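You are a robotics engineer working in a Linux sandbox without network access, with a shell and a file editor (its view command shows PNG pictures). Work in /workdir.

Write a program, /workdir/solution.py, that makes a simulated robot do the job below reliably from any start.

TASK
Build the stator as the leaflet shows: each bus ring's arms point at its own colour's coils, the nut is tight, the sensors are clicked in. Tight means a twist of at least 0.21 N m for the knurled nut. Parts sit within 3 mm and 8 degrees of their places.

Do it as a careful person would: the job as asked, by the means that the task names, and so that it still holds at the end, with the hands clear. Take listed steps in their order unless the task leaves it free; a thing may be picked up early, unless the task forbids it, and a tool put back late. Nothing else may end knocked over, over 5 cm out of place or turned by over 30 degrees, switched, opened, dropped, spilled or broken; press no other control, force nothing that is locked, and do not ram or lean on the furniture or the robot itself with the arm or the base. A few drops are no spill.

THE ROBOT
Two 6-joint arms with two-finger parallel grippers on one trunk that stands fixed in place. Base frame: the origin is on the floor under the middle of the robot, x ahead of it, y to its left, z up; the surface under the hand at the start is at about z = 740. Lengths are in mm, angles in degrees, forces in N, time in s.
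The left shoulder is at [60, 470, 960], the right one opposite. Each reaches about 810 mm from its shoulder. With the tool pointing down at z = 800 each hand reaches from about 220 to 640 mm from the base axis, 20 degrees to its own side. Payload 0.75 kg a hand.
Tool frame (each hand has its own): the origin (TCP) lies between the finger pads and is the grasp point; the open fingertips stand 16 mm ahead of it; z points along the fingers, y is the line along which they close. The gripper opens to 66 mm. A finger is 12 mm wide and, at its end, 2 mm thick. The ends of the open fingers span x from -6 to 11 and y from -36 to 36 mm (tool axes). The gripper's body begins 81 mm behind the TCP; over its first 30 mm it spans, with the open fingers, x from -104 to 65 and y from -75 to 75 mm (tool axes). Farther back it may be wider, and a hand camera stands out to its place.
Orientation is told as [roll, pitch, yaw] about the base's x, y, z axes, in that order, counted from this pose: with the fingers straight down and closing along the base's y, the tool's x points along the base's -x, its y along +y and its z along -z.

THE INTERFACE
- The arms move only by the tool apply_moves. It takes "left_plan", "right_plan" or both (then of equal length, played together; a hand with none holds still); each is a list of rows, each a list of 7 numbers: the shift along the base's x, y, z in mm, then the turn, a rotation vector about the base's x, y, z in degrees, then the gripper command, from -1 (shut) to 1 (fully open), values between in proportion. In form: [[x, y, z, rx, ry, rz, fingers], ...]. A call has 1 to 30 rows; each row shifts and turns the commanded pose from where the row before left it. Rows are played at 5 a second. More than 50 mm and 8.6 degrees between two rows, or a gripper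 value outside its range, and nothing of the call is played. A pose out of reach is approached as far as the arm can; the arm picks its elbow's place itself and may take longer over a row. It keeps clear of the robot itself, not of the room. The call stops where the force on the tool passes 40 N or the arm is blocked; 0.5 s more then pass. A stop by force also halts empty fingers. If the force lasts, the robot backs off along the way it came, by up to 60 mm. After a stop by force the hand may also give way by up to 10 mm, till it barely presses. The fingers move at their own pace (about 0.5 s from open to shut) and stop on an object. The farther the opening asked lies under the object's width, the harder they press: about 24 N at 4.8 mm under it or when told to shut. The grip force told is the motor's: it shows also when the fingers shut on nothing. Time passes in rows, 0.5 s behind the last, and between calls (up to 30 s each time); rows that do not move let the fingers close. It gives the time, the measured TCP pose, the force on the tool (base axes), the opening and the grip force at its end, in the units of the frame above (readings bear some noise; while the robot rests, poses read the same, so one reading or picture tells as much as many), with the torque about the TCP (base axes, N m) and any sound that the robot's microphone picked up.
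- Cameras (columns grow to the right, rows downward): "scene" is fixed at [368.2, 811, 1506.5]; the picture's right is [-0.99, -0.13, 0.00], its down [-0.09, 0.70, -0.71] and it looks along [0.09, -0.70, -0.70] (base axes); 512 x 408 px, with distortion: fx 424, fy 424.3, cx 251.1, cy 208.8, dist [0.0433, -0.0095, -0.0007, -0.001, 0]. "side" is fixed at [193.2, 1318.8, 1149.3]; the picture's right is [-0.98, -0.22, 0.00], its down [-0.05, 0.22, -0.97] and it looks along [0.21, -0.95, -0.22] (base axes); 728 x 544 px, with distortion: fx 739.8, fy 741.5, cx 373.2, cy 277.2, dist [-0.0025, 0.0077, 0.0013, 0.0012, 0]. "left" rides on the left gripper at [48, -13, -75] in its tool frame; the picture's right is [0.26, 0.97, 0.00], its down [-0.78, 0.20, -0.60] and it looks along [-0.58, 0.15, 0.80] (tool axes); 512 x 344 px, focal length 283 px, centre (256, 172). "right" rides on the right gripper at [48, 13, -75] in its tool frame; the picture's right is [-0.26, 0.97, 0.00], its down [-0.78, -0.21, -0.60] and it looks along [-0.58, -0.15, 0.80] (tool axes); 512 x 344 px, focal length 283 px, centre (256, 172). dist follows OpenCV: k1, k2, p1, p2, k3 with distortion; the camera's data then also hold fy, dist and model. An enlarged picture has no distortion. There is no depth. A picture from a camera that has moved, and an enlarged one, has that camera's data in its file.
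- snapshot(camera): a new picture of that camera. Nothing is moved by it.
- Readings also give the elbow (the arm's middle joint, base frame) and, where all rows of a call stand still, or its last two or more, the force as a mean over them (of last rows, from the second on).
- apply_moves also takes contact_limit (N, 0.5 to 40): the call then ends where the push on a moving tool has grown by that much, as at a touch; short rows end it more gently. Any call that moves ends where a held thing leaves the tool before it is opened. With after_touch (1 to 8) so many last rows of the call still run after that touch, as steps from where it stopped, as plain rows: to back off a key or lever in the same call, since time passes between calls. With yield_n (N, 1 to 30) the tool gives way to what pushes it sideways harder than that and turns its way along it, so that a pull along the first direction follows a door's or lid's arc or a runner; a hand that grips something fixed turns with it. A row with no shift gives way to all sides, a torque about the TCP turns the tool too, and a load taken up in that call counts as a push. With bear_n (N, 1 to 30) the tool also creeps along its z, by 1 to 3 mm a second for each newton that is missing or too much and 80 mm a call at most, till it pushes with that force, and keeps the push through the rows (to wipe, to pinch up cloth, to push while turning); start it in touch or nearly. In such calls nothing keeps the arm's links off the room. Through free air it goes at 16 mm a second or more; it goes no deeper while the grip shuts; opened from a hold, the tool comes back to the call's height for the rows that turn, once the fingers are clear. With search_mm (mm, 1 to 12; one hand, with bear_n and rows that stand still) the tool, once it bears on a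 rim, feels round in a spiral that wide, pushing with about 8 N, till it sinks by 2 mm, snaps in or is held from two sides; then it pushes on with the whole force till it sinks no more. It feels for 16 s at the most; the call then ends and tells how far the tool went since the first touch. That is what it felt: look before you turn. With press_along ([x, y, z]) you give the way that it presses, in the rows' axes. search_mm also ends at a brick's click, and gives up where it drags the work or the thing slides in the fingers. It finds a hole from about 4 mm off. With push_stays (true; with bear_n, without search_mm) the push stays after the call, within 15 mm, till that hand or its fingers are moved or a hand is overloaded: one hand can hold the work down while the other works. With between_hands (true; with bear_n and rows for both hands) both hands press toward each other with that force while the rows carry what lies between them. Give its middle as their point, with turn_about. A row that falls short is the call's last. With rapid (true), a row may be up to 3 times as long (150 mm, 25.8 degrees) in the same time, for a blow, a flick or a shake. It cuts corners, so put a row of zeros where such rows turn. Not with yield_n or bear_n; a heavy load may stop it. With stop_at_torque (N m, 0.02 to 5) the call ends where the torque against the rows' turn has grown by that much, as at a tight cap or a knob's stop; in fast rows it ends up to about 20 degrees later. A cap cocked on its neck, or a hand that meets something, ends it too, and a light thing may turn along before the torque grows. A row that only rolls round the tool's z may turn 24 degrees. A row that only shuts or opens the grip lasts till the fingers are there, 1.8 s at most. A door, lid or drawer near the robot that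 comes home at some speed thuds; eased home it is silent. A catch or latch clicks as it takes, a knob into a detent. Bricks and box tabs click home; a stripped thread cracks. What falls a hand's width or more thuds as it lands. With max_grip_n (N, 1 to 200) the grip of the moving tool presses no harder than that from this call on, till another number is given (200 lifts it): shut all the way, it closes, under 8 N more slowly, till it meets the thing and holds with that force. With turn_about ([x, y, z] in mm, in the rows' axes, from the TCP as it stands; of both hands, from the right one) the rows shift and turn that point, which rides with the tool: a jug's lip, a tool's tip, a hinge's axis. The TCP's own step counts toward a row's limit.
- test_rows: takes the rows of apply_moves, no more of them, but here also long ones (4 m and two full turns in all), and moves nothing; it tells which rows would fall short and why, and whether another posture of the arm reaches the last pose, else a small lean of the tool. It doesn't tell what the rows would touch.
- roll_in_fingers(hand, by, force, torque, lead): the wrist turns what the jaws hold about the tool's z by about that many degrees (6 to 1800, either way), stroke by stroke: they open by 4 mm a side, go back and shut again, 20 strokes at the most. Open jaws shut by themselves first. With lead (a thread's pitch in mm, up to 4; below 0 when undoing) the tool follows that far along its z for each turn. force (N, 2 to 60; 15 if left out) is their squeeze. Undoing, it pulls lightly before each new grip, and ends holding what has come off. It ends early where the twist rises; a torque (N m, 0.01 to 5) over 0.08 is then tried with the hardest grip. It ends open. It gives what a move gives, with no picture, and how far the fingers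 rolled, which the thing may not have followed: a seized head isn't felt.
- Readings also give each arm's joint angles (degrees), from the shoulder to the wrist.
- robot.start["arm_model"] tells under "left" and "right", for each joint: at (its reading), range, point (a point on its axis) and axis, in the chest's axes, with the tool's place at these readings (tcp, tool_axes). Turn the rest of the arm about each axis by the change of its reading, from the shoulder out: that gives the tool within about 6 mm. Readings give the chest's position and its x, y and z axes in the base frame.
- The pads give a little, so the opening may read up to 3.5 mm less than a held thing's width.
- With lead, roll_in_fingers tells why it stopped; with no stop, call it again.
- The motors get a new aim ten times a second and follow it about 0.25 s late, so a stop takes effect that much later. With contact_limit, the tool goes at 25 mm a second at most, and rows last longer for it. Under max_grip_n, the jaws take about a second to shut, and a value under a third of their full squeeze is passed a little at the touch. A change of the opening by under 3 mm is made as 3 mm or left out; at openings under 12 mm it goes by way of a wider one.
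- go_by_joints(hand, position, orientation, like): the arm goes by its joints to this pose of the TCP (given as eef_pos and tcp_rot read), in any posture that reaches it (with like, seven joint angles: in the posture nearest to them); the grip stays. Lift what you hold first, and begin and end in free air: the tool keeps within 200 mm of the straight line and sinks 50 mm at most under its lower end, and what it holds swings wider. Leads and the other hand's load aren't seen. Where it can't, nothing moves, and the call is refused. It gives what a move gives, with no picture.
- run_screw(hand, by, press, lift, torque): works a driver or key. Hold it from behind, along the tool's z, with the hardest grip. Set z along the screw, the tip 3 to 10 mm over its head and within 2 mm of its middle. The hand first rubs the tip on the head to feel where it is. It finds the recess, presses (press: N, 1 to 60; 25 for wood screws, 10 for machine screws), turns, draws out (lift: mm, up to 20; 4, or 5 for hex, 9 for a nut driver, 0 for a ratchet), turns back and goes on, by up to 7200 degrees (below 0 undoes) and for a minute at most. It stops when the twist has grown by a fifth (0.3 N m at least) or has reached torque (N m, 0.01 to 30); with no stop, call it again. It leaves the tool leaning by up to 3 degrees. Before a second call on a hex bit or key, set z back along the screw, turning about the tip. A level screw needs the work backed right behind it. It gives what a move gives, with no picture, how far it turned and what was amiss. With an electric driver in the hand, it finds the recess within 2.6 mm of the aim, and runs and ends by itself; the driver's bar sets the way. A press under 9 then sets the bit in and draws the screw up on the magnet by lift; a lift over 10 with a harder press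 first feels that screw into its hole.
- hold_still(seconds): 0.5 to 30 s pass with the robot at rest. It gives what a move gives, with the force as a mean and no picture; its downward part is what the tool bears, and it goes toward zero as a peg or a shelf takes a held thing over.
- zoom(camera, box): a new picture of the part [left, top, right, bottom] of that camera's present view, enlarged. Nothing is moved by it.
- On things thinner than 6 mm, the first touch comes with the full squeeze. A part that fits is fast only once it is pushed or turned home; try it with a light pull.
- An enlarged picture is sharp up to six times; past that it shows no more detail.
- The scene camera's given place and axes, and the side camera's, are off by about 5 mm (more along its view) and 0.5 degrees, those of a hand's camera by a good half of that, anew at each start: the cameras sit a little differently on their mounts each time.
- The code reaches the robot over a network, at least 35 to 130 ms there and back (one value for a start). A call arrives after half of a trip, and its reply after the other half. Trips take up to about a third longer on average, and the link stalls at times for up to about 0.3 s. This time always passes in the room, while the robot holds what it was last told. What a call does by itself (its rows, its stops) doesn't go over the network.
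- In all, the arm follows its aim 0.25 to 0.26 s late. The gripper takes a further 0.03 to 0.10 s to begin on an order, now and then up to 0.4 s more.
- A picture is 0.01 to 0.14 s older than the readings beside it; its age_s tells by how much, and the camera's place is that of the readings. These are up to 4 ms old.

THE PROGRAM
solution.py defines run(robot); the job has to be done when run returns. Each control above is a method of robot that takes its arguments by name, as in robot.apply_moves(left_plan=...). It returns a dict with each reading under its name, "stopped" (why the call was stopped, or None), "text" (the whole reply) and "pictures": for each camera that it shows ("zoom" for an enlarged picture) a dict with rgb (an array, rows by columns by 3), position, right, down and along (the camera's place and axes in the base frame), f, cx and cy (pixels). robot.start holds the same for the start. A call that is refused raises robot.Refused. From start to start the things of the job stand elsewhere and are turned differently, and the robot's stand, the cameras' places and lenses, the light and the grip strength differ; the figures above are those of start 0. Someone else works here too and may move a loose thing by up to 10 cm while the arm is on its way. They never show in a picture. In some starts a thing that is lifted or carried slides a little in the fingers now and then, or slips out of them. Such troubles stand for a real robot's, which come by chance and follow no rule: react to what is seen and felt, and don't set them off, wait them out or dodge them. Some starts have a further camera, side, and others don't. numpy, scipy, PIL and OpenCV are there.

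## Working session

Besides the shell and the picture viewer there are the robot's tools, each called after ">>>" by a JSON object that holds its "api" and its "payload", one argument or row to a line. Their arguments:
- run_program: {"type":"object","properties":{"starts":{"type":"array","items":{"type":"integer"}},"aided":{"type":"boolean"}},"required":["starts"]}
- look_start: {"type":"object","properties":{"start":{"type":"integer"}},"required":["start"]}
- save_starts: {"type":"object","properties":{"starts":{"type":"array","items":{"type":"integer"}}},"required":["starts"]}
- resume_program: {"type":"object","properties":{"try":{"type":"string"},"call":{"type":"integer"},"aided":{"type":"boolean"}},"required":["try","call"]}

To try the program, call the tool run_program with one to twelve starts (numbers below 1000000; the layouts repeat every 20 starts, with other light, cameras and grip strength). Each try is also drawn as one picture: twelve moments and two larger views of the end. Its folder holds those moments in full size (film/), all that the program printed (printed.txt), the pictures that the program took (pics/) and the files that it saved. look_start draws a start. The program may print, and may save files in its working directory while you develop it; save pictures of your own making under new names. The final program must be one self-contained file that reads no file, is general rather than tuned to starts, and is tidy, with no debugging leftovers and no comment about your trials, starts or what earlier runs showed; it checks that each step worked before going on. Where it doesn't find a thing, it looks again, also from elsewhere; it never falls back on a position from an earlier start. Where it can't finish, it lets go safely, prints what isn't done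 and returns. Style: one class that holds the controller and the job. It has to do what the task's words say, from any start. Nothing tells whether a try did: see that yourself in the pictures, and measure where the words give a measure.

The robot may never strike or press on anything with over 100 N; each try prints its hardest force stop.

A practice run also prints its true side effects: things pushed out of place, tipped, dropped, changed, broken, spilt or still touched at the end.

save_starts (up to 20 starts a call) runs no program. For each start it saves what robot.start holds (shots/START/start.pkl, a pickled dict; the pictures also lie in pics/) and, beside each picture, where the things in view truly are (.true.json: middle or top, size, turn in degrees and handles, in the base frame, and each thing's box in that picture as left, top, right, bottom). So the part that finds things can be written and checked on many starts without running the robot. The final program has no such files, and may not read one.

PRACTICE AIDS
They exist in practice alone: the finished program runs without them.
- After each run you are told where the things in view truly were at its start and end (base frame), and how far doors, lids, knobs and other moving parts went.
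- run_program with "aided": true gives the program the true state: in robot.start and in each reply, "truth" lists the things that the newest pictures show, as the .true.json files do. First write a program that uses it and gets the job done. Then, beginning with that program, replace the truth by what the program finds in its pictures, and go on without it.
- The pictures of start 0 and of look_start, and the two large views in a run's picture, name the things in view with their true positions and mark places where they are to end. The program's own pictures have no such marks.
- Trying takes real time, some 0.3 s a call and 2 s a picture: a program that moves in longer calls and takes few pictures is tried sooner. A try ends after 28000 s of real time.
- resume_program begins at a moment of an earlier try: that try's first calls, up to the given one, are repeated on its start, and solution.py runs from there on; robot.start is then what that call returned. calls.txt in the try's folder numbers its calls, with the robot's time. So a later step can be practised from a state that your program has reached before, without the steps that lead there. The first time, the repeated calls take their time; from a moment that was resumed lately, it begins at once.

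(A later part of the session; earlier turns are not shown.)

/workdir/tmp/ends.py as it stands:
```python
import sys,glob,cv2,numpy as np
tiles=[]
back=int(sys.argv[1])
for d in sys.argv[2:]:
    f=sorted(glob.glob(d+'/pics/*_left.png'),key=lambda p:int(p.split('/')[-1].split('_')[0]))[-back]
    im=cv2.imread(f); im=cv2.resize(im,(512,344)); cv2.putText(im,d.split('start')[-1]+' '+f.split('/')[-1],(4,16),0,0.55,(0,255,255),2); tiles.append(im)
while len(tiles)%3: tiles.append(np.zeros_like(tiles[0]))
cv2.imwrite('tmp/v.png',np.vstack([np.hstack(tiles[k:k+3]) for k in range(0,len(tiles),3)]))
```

>>> {"api": "run_program", "payload": {
  "starts": [300,301,302,303,306,307,311,314,315,319]
}}

```text
start 300: the program ran to its end; ended at 1343 s after 819 calls; force stops 0; side effects: none; picture: runs/044_start300/film.png
truly, at the start (base frame, mm): stator back iron middle [528.0, 38.0, 789.0], turned -98.0 degrees; red coil middle [425.0, 252.0, 752.0], turned 91.0 degrees; red coil middle [458.0, -210.0, 752.0], turned 95.0 degrees; yellow coil middle [307.0, 183.0, 752.0], turned 138.0 degrees; yellow coil middle [379.0, -202.0, 752.0], turned -89.0 degrees; blue coil middle [528.0, 401.0, 752.0], turned -104.0 degrees; blue coil middle [369.0, -303.0, 752.0], turned 118.0 degrees; red coil middle [318.0, 298.0, 752.0], turned -95.0 degrees; red coil middle [445.0, -297.0, 752.0], turned -19.0 degrees; yellow coil middle [404.0, 340.0, 752.0], turned 170.0 degrees; yellow coil middle [353.0, -75.0, 752.0], turned -173.0 degrees; blue coil middle [428.0, 421.0, 752.0], turned -152.0 degrees; blue coil middle [489.0, -135.0, 752.0], turned 18.0 degrees; red bus ring middle [582.0, 296.0, 744.0], turned -109.0 degrees; yellow bus ring middle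 [656.0, 436.0, 744.0], turned -163.0 degrees; blue bus ring middle [528.0, 196.0, 744.0], turned 92.0 degrees
truly, at the end (base frame, mm): stator back iron middle [396.0, 120.0, 789.0], turned -95.0 degrees; red coil middle [352.0, 107.0, 766.0], turned 100.0 degrees; red coil middle [474.0, 97.0, 766.0], turned -110.0 degrees; yellow coil middle [393.0, 59.0, 766.0], turned 160.0 degrees; yellow coil middle [436.0, 179.0, 766.0], turned -20.0 degrees; blue coil middle [455.0, 70.0, 766.0], turned -140.0 degrees; blue coil middle [374.0, 167.0, 766.0], turned 40.0 degrees; red coil middle [355.0, 140.0, 766.0], turned 71.0 degrees; red coil middle [477.0, 129.0, 766.0], turned -80.0 degrees; yellow coil middle [366.0, 78.0, 766.0], turned 130.0 degrees; yellow coil middle [463.0, 159.0, 766.0], turned -49.0 degrees; blue coil middle [425.0, 56.0, 766.0], turned -170.0 degrees; blue coil middle [403.0, 181.0, 766.0], turned 10.0 degrees; red bus ring middle [414.0, 119.0, 787.0], turned -97.0 degrees; yellow bus ring middle [414.0, 118.0, 796.0], turned -37.0 degrees; blue bus ring middle [414.0, 118.0, 805.0], turned -159.0 degrees
The stator is built.

start 301: the program ran to its end; ended at 1312 s after 744 calls; force stops 0; side effects: none; picture: runs/044_start301/film.png
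truly, at the start (base frame, mm): stator back iron middle [430.0, 140.0, 789.0], turned -90.0 degrees; red coil middle [451.0, 304.0, 752.0], turned 176.0 degrees; red coil middle [413.0, -99.0, 752.0], turned 67.0 degrees; yellow coil middle [354.0, 330.0, 752.0], turned 83.0 degrees; yellow coil middle [290.0, -97.0, 752.0], turned -22.0 degrees; blue coil middle [435.0, 495.0, 752.0], turned 55.0 degrees; blue coil middle [324.0, -268.0, 752.0], turned 160.0 degrees; red coil middle [288.0, 402.0, 752.0], turned -139.0 degrees; red coil middle [348.0, -172.0, 752.0], turned -104.0 degrees; yellow coil middle [424.0, 402.0, 752.0], turned -88.0 degrees; yellow coil middle [277.0, 31.0, 752.0], turned 10.0 degrees; blue coil middle [384.0, 575.0, 752.0], turned 112.0 degrees; blue coil middle [483.0, -19.0, 752.0], turned 64.0 degrees; red bus ring middle [626.0, 419.0, 744.0], turned 120.0 degrees; yellow bus ring middle [662.0, 560.0, 744.0], turned 168.0 degrees; blue bus ring middle [566.0, 302.0, 744.0], turned -176.0 degrees
truly, at the end (base frame, mm): stator back iron middle [430.0, 140.0, 789.0], turned -90.0 degrees; red coil middle [386.0, 157.0, 766.0], turned 75.0 degrees; red coil middle [386.0, 124.0, 766.0], turned 105.0 degrees; yellow coil middle [493.0, 185.0, 766.0], turned -45.0 degrees; yellow coil middle [403.0, 96.0, 766.0], turned 135.0 degrees; blue coil middle [464.0, 79.0, 766.0], turned -165.0 degrees; blue coil middle [403.0, 185.0, 766.0], turned 45.0 degrees; red coil middle [509.0, 124.0, 766.0], turned -105.0 degrees; red coil middle [509.0, 157.0, 766.0], turned -75.0 degrees; yellow coil middle [464.0, 202.0, 766.0], turned -15.0 degrees; yellow coil middle [431.0, 79.0, 766.0], turned 165.0 degrees; blue coil middle [492.0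, 95.0, 766.0], turned -135.0 degrees; blue coil middle [432.0, 201.0, 766.0], turned 15.0 degrees; red bus ring middle [448.0, 140.0, 787.0], turned -92.0 degrees; yellow bus ring middle [448.0, 140.0, 796.0], turned -33.0 degrees; blue bus ring middle [448.0, 140.0, 805.0], turned 26.0 degrees
The stator is built.

start 302: the program ran to its end; ended at 1278 s after 759 calls; force stops 0; side effects: none; picture: runs/044_start302/film.png
truly, at the start (base frame, mm): stator back iron middle [475.0, 161.0, 789.0], turned 93.0 degrees; red coil middle [427.0, 356.0, 752.0], turned 48.0 degrees; red coil middle [516.0, 3.0, 752.0], turned -77.0 degrees; yellow coil middle [320.0, 246.0, 752.0], turned -91.0 degrees; yellow coil middle [313.0, -72.0, 752.0], turned -88.0 degrees; blue coil middle [402.0, 527.0, 752.0], turned -113.0 degrees; blue coil middle [283.0, -175.0, 752.0], turned 86.0 degrees; red coil middle [333.0, 383.0, 752.0], turned -62.0 degrees; red coil middle [416.0, -51.0, 752.0], turned -87.0 degrees; yellow coil middle [417.0, 443.0, 752.0], turned 80.0 degrees; yellow coil middle [311.0, -1.0, 752.0], turned -83.0 degrees; blue coil middle [325.0, 568.0, 752.0], turned 164.0 degrees; blue coil middle [420.0, 16.0, 752.0], turned -89.0 degrees; red bus ring middle [549.0, 463.0, 744.0], turned -71.0 degrees; yellow bus ring middle [497.0, 619.0, 744.0], turned 15.0 degrees; blue bus ring middle [545.0, 364.0, 744.0], turned -104.0 degrees
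truly, at the end (base frame, mm): stator back iron middle [424.0, 175.0, 789.0], turned 91.0 degrees; red coil middle [467.0, 193.0, 766.0], turned -74.0 degrees; red coil middle [344.0, 191.0, 766.0], turned 76.0 degrees; yellow coil middle [450.0, 220.0, 766.0], turned -44.0 degrees; yellow coil middle [362.0, 129.0, 766.0], turned 136.0 degrees; blue coil middle [361.0, 219.0, 766.0], turned 46.0 degrees; blue coil middle [451.0, 131.0, 766.0], turned -134.0 degrees; red coil middle [468.0, 160.0, 766.0], turned -104.0 degrees; red coil middle [344.0, 157.0, 766.0], turned 106.0 degrees; yellow coil middle [391.0, 113.0, 766.0], turned 166.0 degrees; yellow coil middle [421.0, 236.0, 766.0], turned -14.0 degrees; blue coil middle [424.0, 114.0, 766.0], turned -164.0 degrees; blue coil middle [389.0, 236.0, 766.0], turned 16.0 degrees; red bus ring middle [406.0, 175.0, 787.0], turned -91.0 degrees; yellow bus ring middle [406.0, 175.0, 796.0], turned -32.0 degrees; blue bus ring middle [406.0, 175.0, 805.0], turned -153.0 degrees
The stator is built.

start 303: the program ran to its end; ended at 1253 s after 736 calls; force stops 0; side effects: none; picture: runs/044_start303/film.png
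truly, at the start (base frame, mm): stator back iron middle [455.0, 136.0, 789.0], turned -92.0 degrees; red coil middle [464.0, 307.0, 752.0], turned -72.0 degrees; red coil middle [552.0, -3.0, 752.0], turned 76.0 degrees; yellow coil middle [299.0, 305.0, 752.0], turned -99.0 degrees; yellow coil middle [455.0, -121.0, 752.0], turned -64.0 degrees; blue coil middle [471.0, 464.0, 752.0], turned -111.0 degrees; blue coil middle [362.0, -263.0, 752.0], turned 28.0 degrees; red coil middle [373.0, 418.0, 752.0], turned -63.0 degrees; red coil middle [360.0, -120.0, 752.0], turned -105.0 degrees; yellow coil middle [444.0, 384.0, 752.0], turned 110.0 degrees; yellow coil middle [379.0, -18.0, 752.0], turned -88.0 degrees; blue coil middle [477.0, 550.0, 752.0], turned -152.0 degrees; blue coil middle [450.0, -38.0, 752.0], turned -70.0 degrees; red bus ring middle [577.0, 417.0, 744.0], turned -79.0 degrees; yellow bus ring middle [650.0, 545.0, 744.0], turned -113.0 degrees; blue bus ring middle [592.0, 287.0, 744.0], turned -108.0 degrees
truly, at the end (base frame, mm): stator back iron middle [448.0, 155.0, 789.0], turned -89.0 degrees; red coil middle [404.0, 171.0, 766.0], turned 77.0 degrees; red coil middle [405.0, 137.0, 766.0], turned 107.0 degrees; yellow coil middle [452.0, 94.0, 766.0], turned 167.0 degrees; yellow coil middle [481.0, 217.0, 766.0], turned -13.0 degrees; blue coil middle [484.0, 95.0, 766.0], turned -163.0 degrees; blue coil middle [420.0, 199.0, 766.0], turned 46.0 degrees; red coil middle [528.0, 141.0, 766.0], turned -103.0 degrees; red coil middle [527.0, 174.0, 766.0], turned -74.0 degrees; yellow coil middle [510.0, 201.0, 766.0], turned -43.0 degrees; yellow coil middle [423.0, 110.0, 766.0], turned 136.0 degrees; blue coil middle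 [512.0, 112.0, 766.0], turned -134.0 degrees; blue coil middle [449.0, 216.0, 766.0], turned 17.0 degrees; red bus ring middle [466.0, 156.0, 787.0], turned 90.0 degrees; yellow bus ring middle [466.0, 156.0, 796.0], turned -31.0 degrees; blue bus ring middle [466.0, 155.0, 805.0], turned -151.0 degrees
The stator is built.

start 306: the program ran to its end; ended at 1298 s after 780 calls; force stops 0; side effects: none; picture: runs/044_start306/film.png
truly, at the start (base frame, mm): stator back iron middle [463.0, 36.0, 789.0], turned -88.0 degrees; red coil middle [477.0, 222.0, 752.0], turned -94.0 degrees; red coil middle [482.0, -182.0, 752.0], turned 93.0 degrees; yellow coil middle [310.0, 143.0, 752.0], turned -88.0 degrees; yellow coil middle [305.0, -89.0, 752.0], turned 71.0 degrees; blue coil middle [456.0, 415.0, 752.0], turned -76.0 degrees; blue coil middle [419.0, -371.0, 752.0], turned 92.0 degrees; red coil middle [318.0, 249.0, 752.0], turned 48.0 degrees; red coil middle [490.0, -272.0, 752.0], turned -120.0 degrees; yellow coil middle [516.0, 300.0, 752.0], turned 114.0 degrees; yellow coil middle [358.0, -160.0, 752.0], turned -89.0 degrees; blue coil middle [315.0, 349.0, 752.0], turned -92.0 degrees; blue coil middle [474.0, -107.0, 752.0], turned -27.0 degrees; red bus ring middle [617.0, 374.0, 744.0], turned 117.0 degrees; yellow bus ring middle [675.0, 485.0, 744.0], turned 111.0 degrees; blue bus ring middle [600.0, 182.0, 744.0], turned -101.0 degrees
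truly, at the end (base frame, mm): stator back iron middle [407.0, 94.0, 789.0], turned -84.0 degrees; red coil middle [362.0, 106.0, 766.0], turned 80.0 degrees; red coil middle [484.0, 119.0, 766.0], turned -69.0 degrees; yellow coil middle [414.0, 34.0, 766.0], turned 171.0 degrees; yellow coil middle [384.0, 47.0, 766.0], turned 141.0 degrees; blue coil middle [446.0, 37.0, 766.0], turned -159.0 degrees; blue coil middle [375.0, 136.0, 766.0], turned 51.0 degrees; red coil middle [487.0, 86.0, 766.0], turned -99.0 degrees; red coil middle [365.0, 74.0, 766.0], turned 111.0 degrees; yellow coil middle [465.0, 145.0, 766.0], turned -40.0 degrees; yellow coil middle [435.0, 159.0, 766.0], turned -9.0 degrees; blue coil middle [474.0, 56.0, 766.0], turned -130.0 degrees; blue coil middle [402.0, 155.0, 766.0], turned 20.0 degrees; red bus ring middle [425.0, 96.0, 787.0], turned -87.0 degrees; yellow bus ring middle [425.0, 96.0, 796.0], turned -28.0 degrees; blue bus ring middle [425.0, 96.0, 805.0], turned 32.0 degrees
The stator is built.

start 307: the program ran to its end; ended at 1277 s after 750 calls; force stops 0; side effects: none; picture: runs/044_start307/film.png
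truly, at the start (base frame, mm): stator back iron middle [466.0, 78.0, 789.0], turned -89.0 degrees; red coil middle [442.0, 226.0, 752.0], turned 43.0 degrees; red coil middle [552.0, -143.0, 752.0], turned -144.0 degrees; yellow coil middle [353.0, 228.0, 752.0], turned -101.0 degrees; yellow coil middle [308.0, -100.0, 752.0], turned -82.0 degrees; blue coil middle [510.0, 440.0, 752.0], turned -58.0 degrees; blue coil middle [355.0, -250.0, 752.0], turned 50.0 degrees; red coil middle [336.0, 380.0, 752.0], turned -178.0 degrees; red coil middle [433.0, -162.0, 752.0], turned -50.0 degrees; yellow coil middle [435.0, 316.0, 752.0], turned 126.0 degrees; yellow coil middle [297.0, 11.0, 752.0], turned 67.0 degrees; blue coil middle [422.0, 516.0, 752.0], turned 94.0 degrees; blue coil middle [464.0, -67.0, 752.0], turned -144.0 degrees; red bus ring middle [607.0, 347.0, 744.0], turned -111.0 degrees; yellow bus ring middle [552.0, 540.0, 744.0], turned 90.0 degrees; blue bus ring middle [560.0, 240.0, 744.0], turned 57.0 degrees
truly, at the end (base frame, mm): stator back iron middle [367.0, 113.0, 789.0], turned -88.0 degrees; red coil middle [323.0, 128.0, 766.0], turned 77.0 degrees; red coil middle [447.0, 100.0, 766.0], turned -103.0 degrees; yellow coil middle [342.0, 68.0, 766.0], turned 137.0 degrees; yellow coil middle [429.0, 160.0, 766.0], turned -44.0 degrees; blue coil middle [403.0, 53.0, 766.0], turned -163.0 degrees; blue coil middle [339.0, 157.0, 766.0], turned 47.0 degrees; red coil middle [324.0, 96.0, 766.0], turned 107.0 degrees; red coil middle [446.0, 132.0, 766.0], turned -73.0 degrees; yellow coil middle [371.0, 53.0, 766.0], turned 167.0 degrees; yellow coil middle [400.0, 176.0, 766.0], turned -13.0 degrees; blue coil middle [432.0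, 71.0, 766.0], turned -133.0 degrees; blue coil middle [367.0, 175.0, 766.0], turned 17.0 degrees; red bus ring middle [385.0, 114.0, 787.0], turned -90.0 degrees; yellow bus ring middle [385.0, 114.0, 796.0], turned -31.0 degrees; blue bus ring middle [385.0, 114.0, 805.0], turned 28.0 degrees
The stator is built.

start 311: the program ran to its end; ended at 1305 s after 753 calls; force stops 0; side effects: none; picture: runs/044_start311/film.png
truly, at the start (base frame, mm): stator back iron middle [515.0, 48.0, 789.0], turned -87.0 degrees; red coil middle [474.0, 188.0, 752.0], turned 23.0 degrees; red coil middle [482.0, -175.0, 752.0], turned 126.0 degrees; yellow coil middle [363.0, 198.0, 752.0], turned -74.0 degrees; yellow coil middle [318.0, -70.0, 752.0], turned -179.0 degrees; blue coil middle [448.0, 508.0, 752.0], turned -7.0 degrees; blue coil middle [342.0, -343.0, 752.0], turned -148.0 degrees; red coil middle [307.0, 293.0, 752.0], turned -109.0 degrees; red coil middle [432.0, -268.0, 752.0], turned -61.0 degrees; yellow coil middle [453.0, 268.0, 752.0], turned 97.0 degrees; yellow coil middle [369.0, -149.0, 752.0], turned -59.0 degrees; blue coil middle [425.0, 399.0, 752.0], turned 80.0 degrees; blue coil middle [461.0, -94.0, 752.0], turned 144.0 degrees; red bus ring middle [556.0, 310.0, 744.0], turned -67.0 degrees; yellow bus ring middle [662.0, 417.0, 744.0], turned -110.0 degrees; blue bus ring middle [592.0, 208.0, 744.0], turned 106.0 degrees
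truly, at the end (base frame, mm): stator back iron middle [413.0, 144.0, 789.0], turned -80.0 degrees; red coil middle [494.0, 142.0, 766.0], turned -95.0 degrees; red coil middle [487.0, 174.0, 766.0], turned -65.0 degrees; yellow coil middle [424.0, 84.0, 766.0], turned 175.0 degrees; yellow coil middle [466.0, 199.0, 766.0], turned -35.0 degrees; blue coil middle [482.0, 111.0, 766.0], turned -125.0 degrees; blue coil middle [378.0, 183.0, 766.0], turned 55.0 degrees; red coil middle [367.0, 153.0, 766.0], turned 85.0 degrees; red coil middle [372.0, 121.0, 766.0], turned 115.0 degrees; yellow coil middle [436.0, 210.0, 766.0], turned -5.0 degrees; yellow coil middle [394.0, 96.0, 766.0], turned 145.0 degrees; blue coil middle [456.0, 90.0, 766.0], turned -155.0 degrees; blue coil middle [404.0, 205.0, 766.0], turned 25.0 degrees; red bus ring middle [430.0, 147.0, 787.0], turned 98.0 degrees; yellow bus ring middle [430.0, 147.0, 796.0], turned -23.0 degrees; blue bus ring middle [430.0, 147.0, 805.0], turned -144.0 degrees
The stator is built.

start 314: the program ran to its end; ended at 1427 s after 808 calls; force stops 1, the hardest at 40 N; side effects: none; picture: runs/044_start314/film.png
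truly, at the start (base frame, mm): stator back iron middle [557.0, 52.0, 789.0], turned -95.0 degrees; red coil middle [477.0, 203.0, 752.0], turned -74.0 degrees; red coil middle [556.0, -103.0, 752.0], turned 106.0 degrees; yellow coil middle [324.0, 113.0, 752.0], turned -122.0 degrees; yellow coil middle [396.0, -179.0, 752.0], turned 178.0 degrees; blue coil middle [478.0, 380.0, 752.0], turned -86.0 degrees; blue coil middle [412.0, -277.0, 752.0], turned 95.0 degrees; red coil middle [297.0, 287.0, 752.0], turned 86.0 degrees; red coil middle [501.0, -199.0, 752.0], turned 78.0 degrees; yellow coil middle [419.0, 282.0, 752.0], turned 95.0 degrees; yellow coil middle [364.0, -4.0, 752.0], turned 72.0 degrees; blue coil middle [409.0, 439.0, 752.0], turned -1.0 degrees; blue coil middle [484.0, -128.0, 752.0], turned 133.0 degrees; red bus ring middle [635.0, 286.0, 744.0], turned -97.0 degrees; yellow bus ring middle [627.0, 421.0, 744.0], turned -13.0 degrees; blue bus ring middle [568.0, 210.0, 744.0], turned -87.0 degrees
truly, at the end (base frame, mm): stator back iron middle [437.0, 183.0, 789.0], turned -86.0 degrees; red coil middle [394.0, 164.0, 766.0], turned 109.0 degrees; red coil middle [517.0, 172.0, 766.0], turned -101.0 degrees; yellow coil middle [466.0, 247.0, 766.0], turned -11.0 degrees; yellow coil middle [413.0, 137.0, 766.0], turned 139.0 degrees; blue coil middle [475.0, 124.0, 766.0], turned -161.0 degrees; blue coil middle [407.0, 225.0, 766.0], turned 49.0 degrees; red coil middle [392.0, 197.0, 766.0], turned 79.0 degrees; red coil middle [514.0, 205.0, 766.0], turned -71.0 degrees; yellow coil middle [442.0, 122.0, 766.0], turned 169.0 degrees; yellow coil middle [496.0, 232.0, 766.0], turned -41.0 degrees; blue coil middle [502.0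, 142.0, 766.0], turned -131.0 degrees; blue coil middle [434.0, 244.0, 766.0], turned 19.0 degrees; red bus ring middle [455.0, 184.0, 787.0], turned -88.0 degrees; yellow bus ring middle [455.0, 184.0, 796.0], turned 151.0 degrees; blue bus ring middle [455.0, 184.0, 805.0], turned -150.0 degrees
The stator is built.

start 315: the program ran to its end; ended at 1196 s after 706 calls; force stops 0; side effects: none; picture: runs/044_start315/film.png
truly, at the start (base frame, mm): stator back iron middle [436.0, 145.0, 789.0], turned -93.0 degrees; red coil middle [445.0, 290.0, 752.0], turned -87.0 degrees; red coil middle [577.0, -63.0, 752.0], turned 100.0 degrees; yellow coil middle [335.0, 294.0, 752.0], turned -71.0 degrees; yellow coil middle [394.0, -91.0, 752.0], turned -71.0 degrees; blue coil middle [445.0, 473.0, 752.0], turned 8.0 degrees; blue coil middle [315.0, -179.0, 752.0], turned -73.0 degrees; red coil middle [323.0, 411.0, 752.0], turned -113.0 degrees; red coil middle [400.0, -220.0, 752.0], turned -115.0 degrees; yellow coil middle [443.0, 358.0, 752.0], turned 116.0 degrees; yellow coil middle [342.0, 0.0, 752.0], turned 173.0 degrees; blue coil middle [382.0, 567.0, 752.0], turned 135.0 degrees; blue coil middle [497.0, -2.0, 752.0], turned -177.0 degrees; red bus ring middle [550.0, 455.0, 744.0], turned -78.0 degrees; yellow bus ring middle [514.0, 600.0, 744.0], turned 12.0 degrees; blue bus ring middle [588.0, 302.0, 744.0], turned -100.0 degrees
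truly, at the end (base frame, mm): stator back iron middle [436.0, 145.0, 789.0], turned -93.0 degrees; red coil middle [393.0, 163.0, 766.0], turned 73.0 degrees; red coil middle [514.0, 126.0, 766.0], turned -108.0 degrees; yellow coil middle [500.0, 187.0, 766.0], turned -47.0 degrees; yellow coil middle [407.0, 102.0, 766.0], turned 133.0 degrees; blue coil middle [467.0, 82.0, 766.0], turned -168.0 degrees; blue coil middle [411.0, 191.0, 766.0], turned 42.0 degrees; red coil middle [391.0, 130.0, 766.0], turned 103.0 degrees; red coil middle [516.0, 158.0, 766.0], turned -77.0 degrees; yellow coil middle [473.0, 204.0, 766.0], turned -18.0 degrees; yellow coil middle [434.0, 84.0, 766.0], turned 162.0 degrees; blue coil middle [497.0, 98.0, 766.0], turned -137.0 degrees; blue coil middle [440.0, 206.0, 766.0], turned 13.0 degrees; red bus ring middle [453.0, 144.0, 787.0], turned 85.0 degrees; yellow bus ring middle [454.0, 144.0, 796.0], turned 145.0 degrees; blue bus ring middle [454.0, 144.0, 805.0], turned -156.0 degrees
The stator is built.

start 319: the program ran to its end; ended at 1335 s after 795 calls; force stops 0; side effects: none; picture: runs/044_start319/film.png
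truly, at the start (base frame, mm): stator back iron middle [480.0, 90.0, 789.0], turned -90.0 degrees; red coil middle [440.0, 225.0, 752.0], turned -81.0 degrees; red coil middle [554.0, -72.0, 752.0], turned -158.0 degrees; yellow coil middle [308.0, 200.0, 752.0], turned -81.0 degrees; yellow coil middle [349.0, -219.0, 752.0], turned -150.0 degrees; blue coil middle [452.0, 468.0, 752.0], turned 40.0 degrees; blue coil middle [355.0, -310.0, 752.0], turned -131.0 degrees; red coil middle [446.0, 389.0, 752.0], turned -85.0 degrees; red coil middle [387.0, -129.0, 752.0], turned -11.0 degrees; yellow coil middle [434.0, 309.0, 752.0], turned 156.0 degrees; yellow coil middle [307.0, -4.0, 752.0], turned 120.0 degrees; blue coil middle [356.0, 375.0, 752.0], turned 126.0 degrees; blue coil middle [473.0, -121.0, 752.0], turned -102.0 degrees; red bus ring middle [652.0, 360.0, 744.0], turned 102.0 degrees; yellow bus ring middle [551.0, 526.0, 744.0], turned -17.0 degrees; blue bus ring middle [544.0, 280.0, 744.0], turned 91.0 degrees
truly, at the end (base frame, mm): stator back iron middle [419.0, 154.0, 789.0], turned -85.0 degrees; red coil middle [499.0, 145.0, 766.0], turned -100.0 degrees; red coil middle [496.0, 177.0, 766.0], turned -70.0 degrees; yellow coil middle [425.0, 93.0, 766.0], turned 170.0 degrees; yellow coil middle [478.0, 204.0, 766.0], turned -40.0 degrees; blue coil middle [485.0, 115.0, 766.0], turned -130.0 degrees; blue coil middle [388.0, 196.0, 766.0], turned 50.0 degrees; red coil middle [374.0, 167.0, 766.0], turned 80.0 degrees; red coil middle [377.0, 134.0, 766.0], turned 110.0 degrees; yellow coil middle [396.0, 107.0, 766.0], turned 140.0 degrees; yellow coil middle [448.0, 218.0, 766.0], turned -10.0 degrees; blue coil middle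 [458.0, 96.0, 766.0], turned -160.0 degrees; blue coil middle [415.0, 215.0, 766.0], turned 21.0 degrees; red bus ring middle [437.0, 155.0, 787.0], turned -87.0 degrees; yellow bus ring middle [437.0, 155.0, 796.0], turned 152.0 degrees; blue bus ring middle [437.0, 155.0, 805.0], turned 31.0 degrees
The stator is built.
```

```bash
cd /workdir && python3 tmp/ends.py 1 runs/044_start3?? && python3 - <<'EOF'
import glob,re,cv2
im=cv2.imread('tmp/v.png'); cv2.imwrite('tmp/v.png',cv2.resize(im,None,fx=0.75,fy=0.75,interpolation=cv2.INTER_AREA))
def stops(d):
    L=[l.split() for l in open(d+'/calls.txt') if re.match(r'\d+ ',l)]
    return [L[k][1] for k in range(3,len(L)-1) if L[k][3]==L[k+1][3]=='go_by_joints' and L[k-1][3]=='apply_moves']
for d in sorted(glob.glob('runs/044_*')): print(d,'stops at',stops(d))
for d in sorted(glob.glob('runs/043_*'))+['runs/042_start214']:
    T=open(d+'/out.txt').read()
    tw=[l.split() for l in T.split('\n') if ' twist ' in l]
    print(d,'stops',stops(d),'troubles',len(re.findall('TROUBLE',T)),'twist first/last',[t[3] for t in tw[:3]],[t[3] for t in tw[-4:]],'snaps',T.count('snap'))
EOF
cmp solution.py runs/044_start319/solution.py && echo same
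```

```text
runs/044_start300 stops at ['455.1']
runs/044_start301 stops at ['498.5']
runs/044_start302 stops at ['177.4', '410.1']
runs/044_start303 stops at ['941.5']
runs/044_start306 stops at []
runs/044_start307 stops at []
runs/044_start311 stops at []
runs/044_start314 stops at ['194.9']
runs/044_start315 stops at []
runs/044_start319 stops at []
runs/043_start225 stops [] troubles 0 twist first/last ['2', '7', '6'] ['32', '28', '32', '34'] snaps 3
runs/043_start229 stops ['452.3'] troubles 1 twist first/last ['2', '2', '5'] ['25', '28', '33', '36'] snaps 3
runs/043_start233 stops ['319.8'] troubles 1 twist first/last ['7', '9', '9'] ['27', '29', '33', '37'] snaps 3
runs/043_start237 stops [] troubles 0 twist first/last ['4', '1', '1'] ['25', '28', '34', '44'] snaps 3
runs/043_start238 stops [] troubles 0 twist first/last ['9', '6', '10'] ['29', '30', '29', '36'] snaps 3
runs/043_start239 stops [] troubles 0 twist first/last ['4', '0', '1'] ['23', '24', '36', '43'] snaps 3
runs/043_start259 stops ['144.9'] troubles 1 twist first/last ['7', '3', '7'] ['21', '25', '30', '42'] snaps 3
runs/043_start279 stops [] troubles 0 twist first/last ['2', '3', '1'] ['24', '32', '34', '43'] snaps 3
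runs/042_start214 stops ['134.8', '192.7', '307.2'] troubles 3 twist first/last ['8', '6', '6'] ['30', '25', '37', '46'] snaps 3
same
```

View /workdir/tmp/v.png

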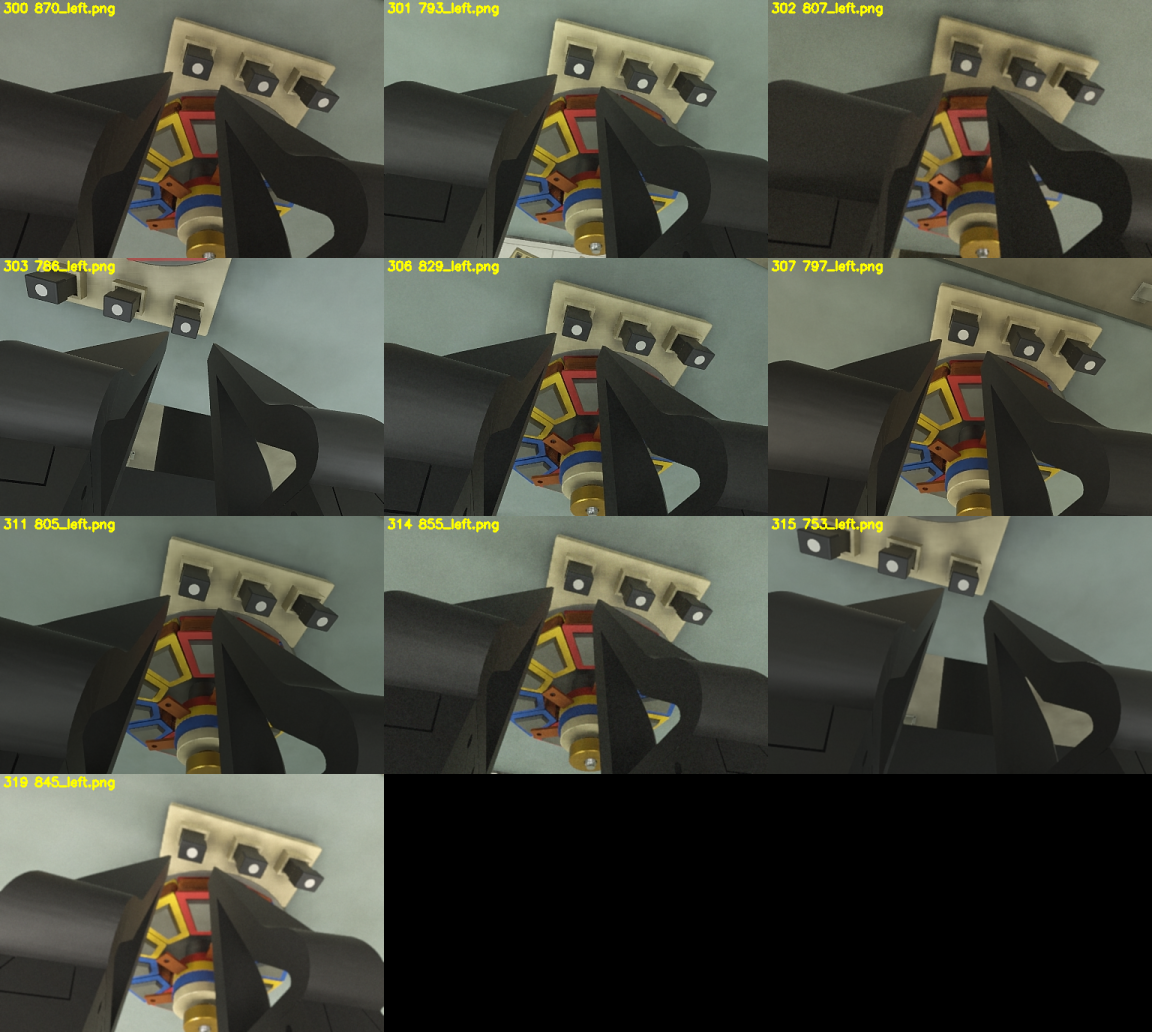

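```bash
cd /workdir && md5sum solution.py runs/044_*/solution.py | sort | uniq -c -w32 && ls runs | tail -15 && ls runs/044_*303* | head -20 && wc -l solution.py
```

```text
     11 ae9003b030bed56999de32884285cba4  runs/044_start300/solution.py
043_start237
043_start238
043_start239
043_start259
043_start279
044_start300
044_start301
044_start302
044_start303
044_start306
044_start307
044_start311
044_start314
044_start315
044_start319
calls.txt
film
film.png
pics
printed.txt
solution.py
1996 solution.py
```

```bash
cd /workdir && for d in runs/044_*; do echo "== $d"; cat $d/printed.txt 2>/dev/null | tail -5; grep -n -i -B1 -A3 "stop" $d/calls.txt 2>/dev/null | cut -c1-200 | head -30; done
```

```text
== runs/044_start300
The stator is built.
== runs/044_start301
The stator is built.
== runs/044_start302
The stator is built.
== runs/044_start303
The stator is built.
== runs/044_start306
The stator is built.
== runs/044_start307
The stator is built.
== runs/044_start311
The stator is built.
== runs/044_start314
The stator is built.
== runs/044_start315
The stator is built.
== runs/044_start319
The stator is built.
```

```bash
cd /workdir && head -3 runs/044_start303/calls.txt | cut -c1-250; for d in runs/044_*; do echo "== $d"; grep -v -E "apply_moves *$|snapshot|zoom" $d/calls.txt | awk 'length>0' | grep -i -E "halt|ended|block|force|cut|early|left|short" | cut -c1-160 | head -5; done; ls runs/044_start303/film runs/044_start303/pics | head -40; ls runs/044_start303/pics | tail -5
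```

```text
1 2.1 s go_by_joints
2 3.9 s go_by_joints
3 7.3 s apply_moves
== runs/044_start300
== runs/044_start301
== runs/044_start302
== runs/044_start303
== runs/044_start306
== runs/044_start307
== runs/044_start311
== runs/044_start314
== runs/044_start315
== runs/044_start319
runs/044_start303/film:
00_0s.png
01_66s.png
02_101s.png
03_150s.png
04_209s.png
05_296s.png
06_412s.png
07_577s.png
08_793s.png
09_927s.png
10_1101s.png
11_1253s.png

runs/044_start303/pics:
000_left.json
000_left.png
000_right.json
000_right.png
000_scene.json
000_scene.png
000_side.json
000_side.png
005_left.json
005_left.png
007_left.json
007_left.png
010_left.json
010_left.png
012_left.json
012_left.png
017_right.json
017_right.png
019_right.json
019_right.png
022_right.json
022_right.png
024_right.json
024_right.png
029_left.json
767_left.png
775_left.json
775_left.png
786_left.json
786_left.png
```

View /workdir/runs/044_start303/film.png

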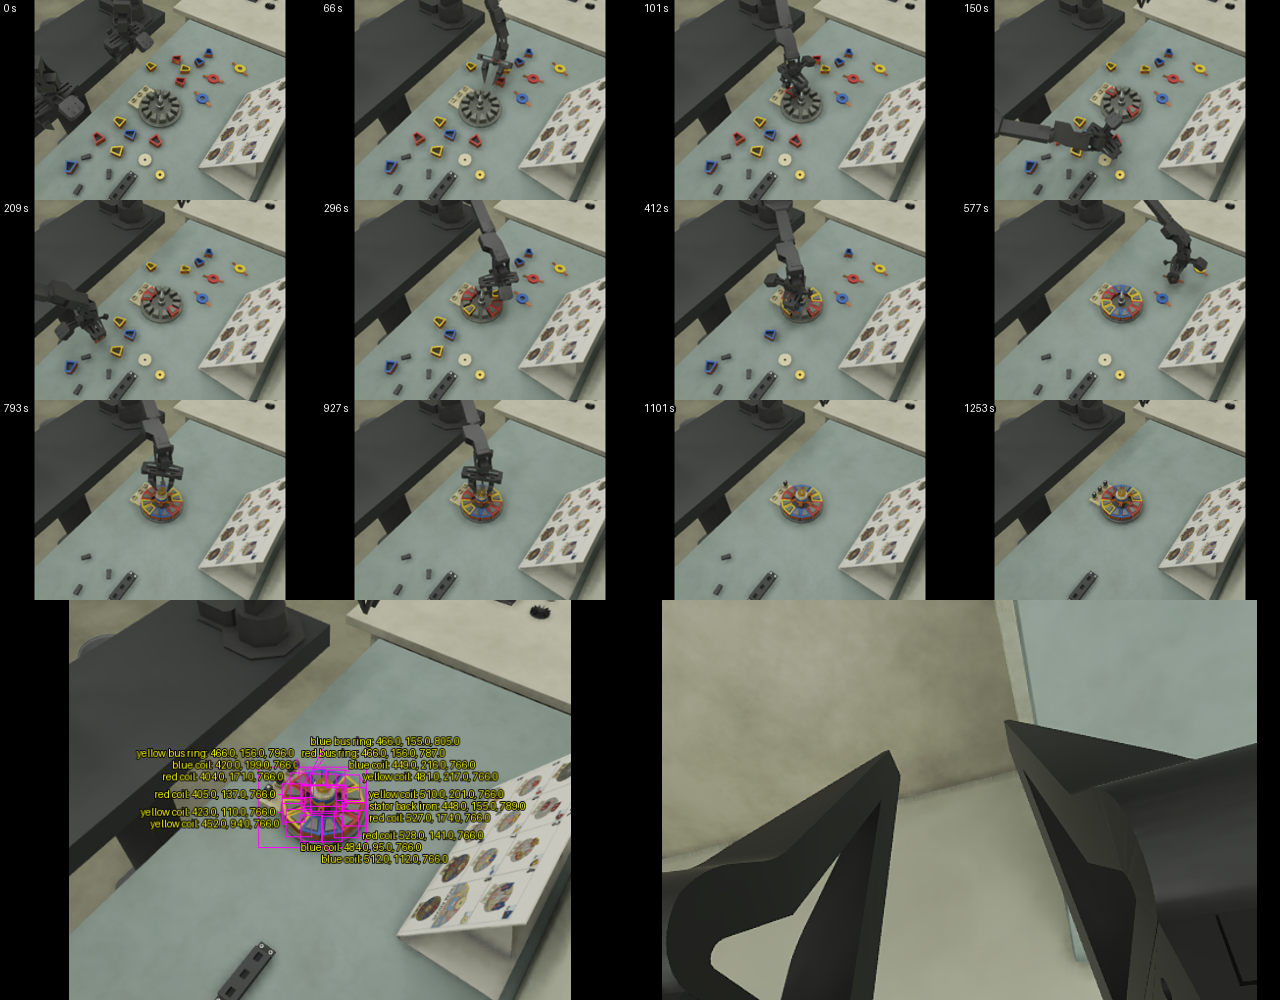

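View /workdir/runs/044_start315/film.png

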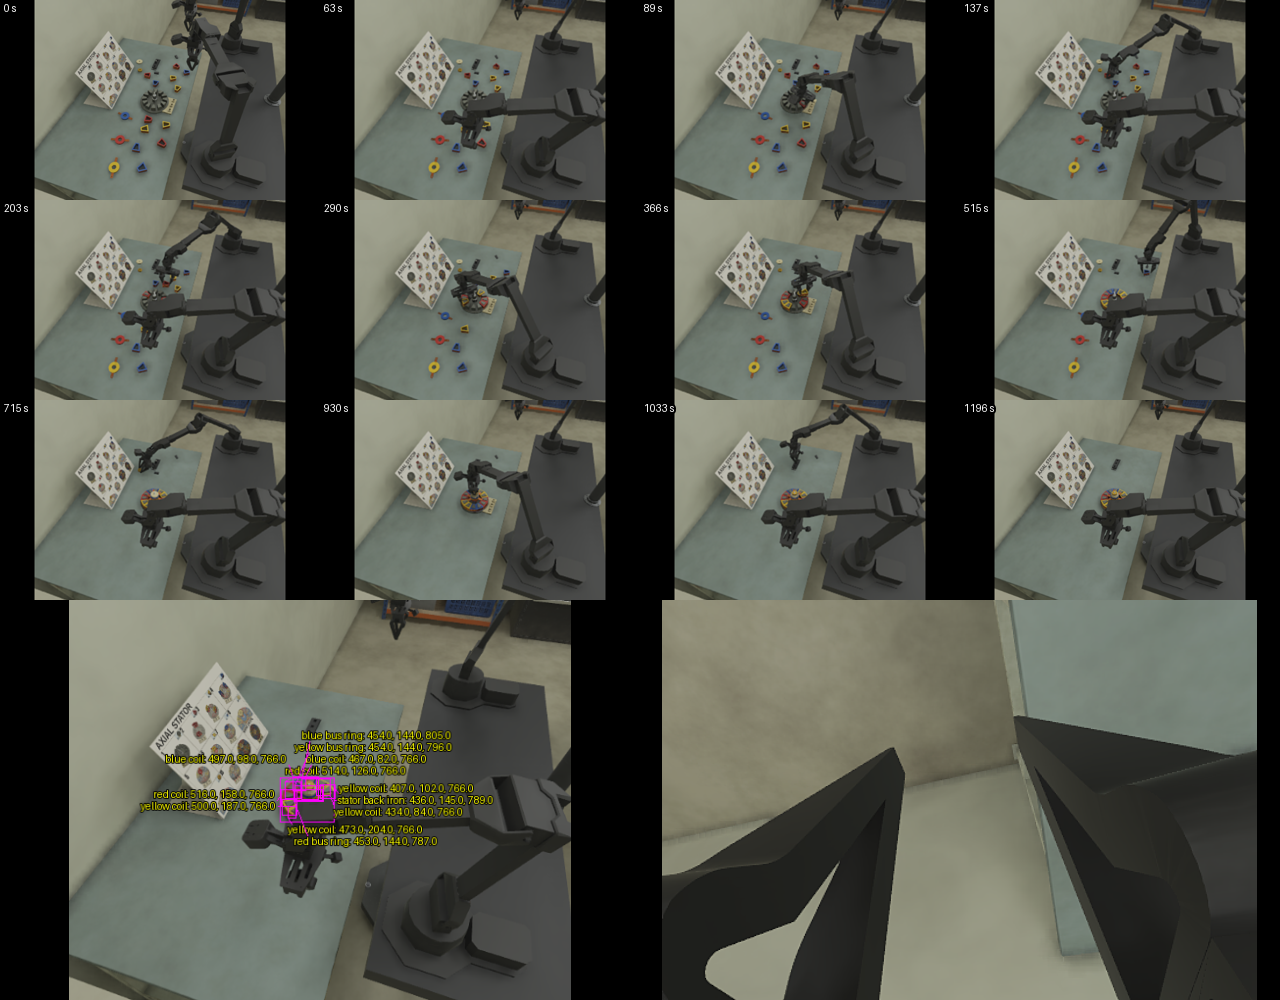

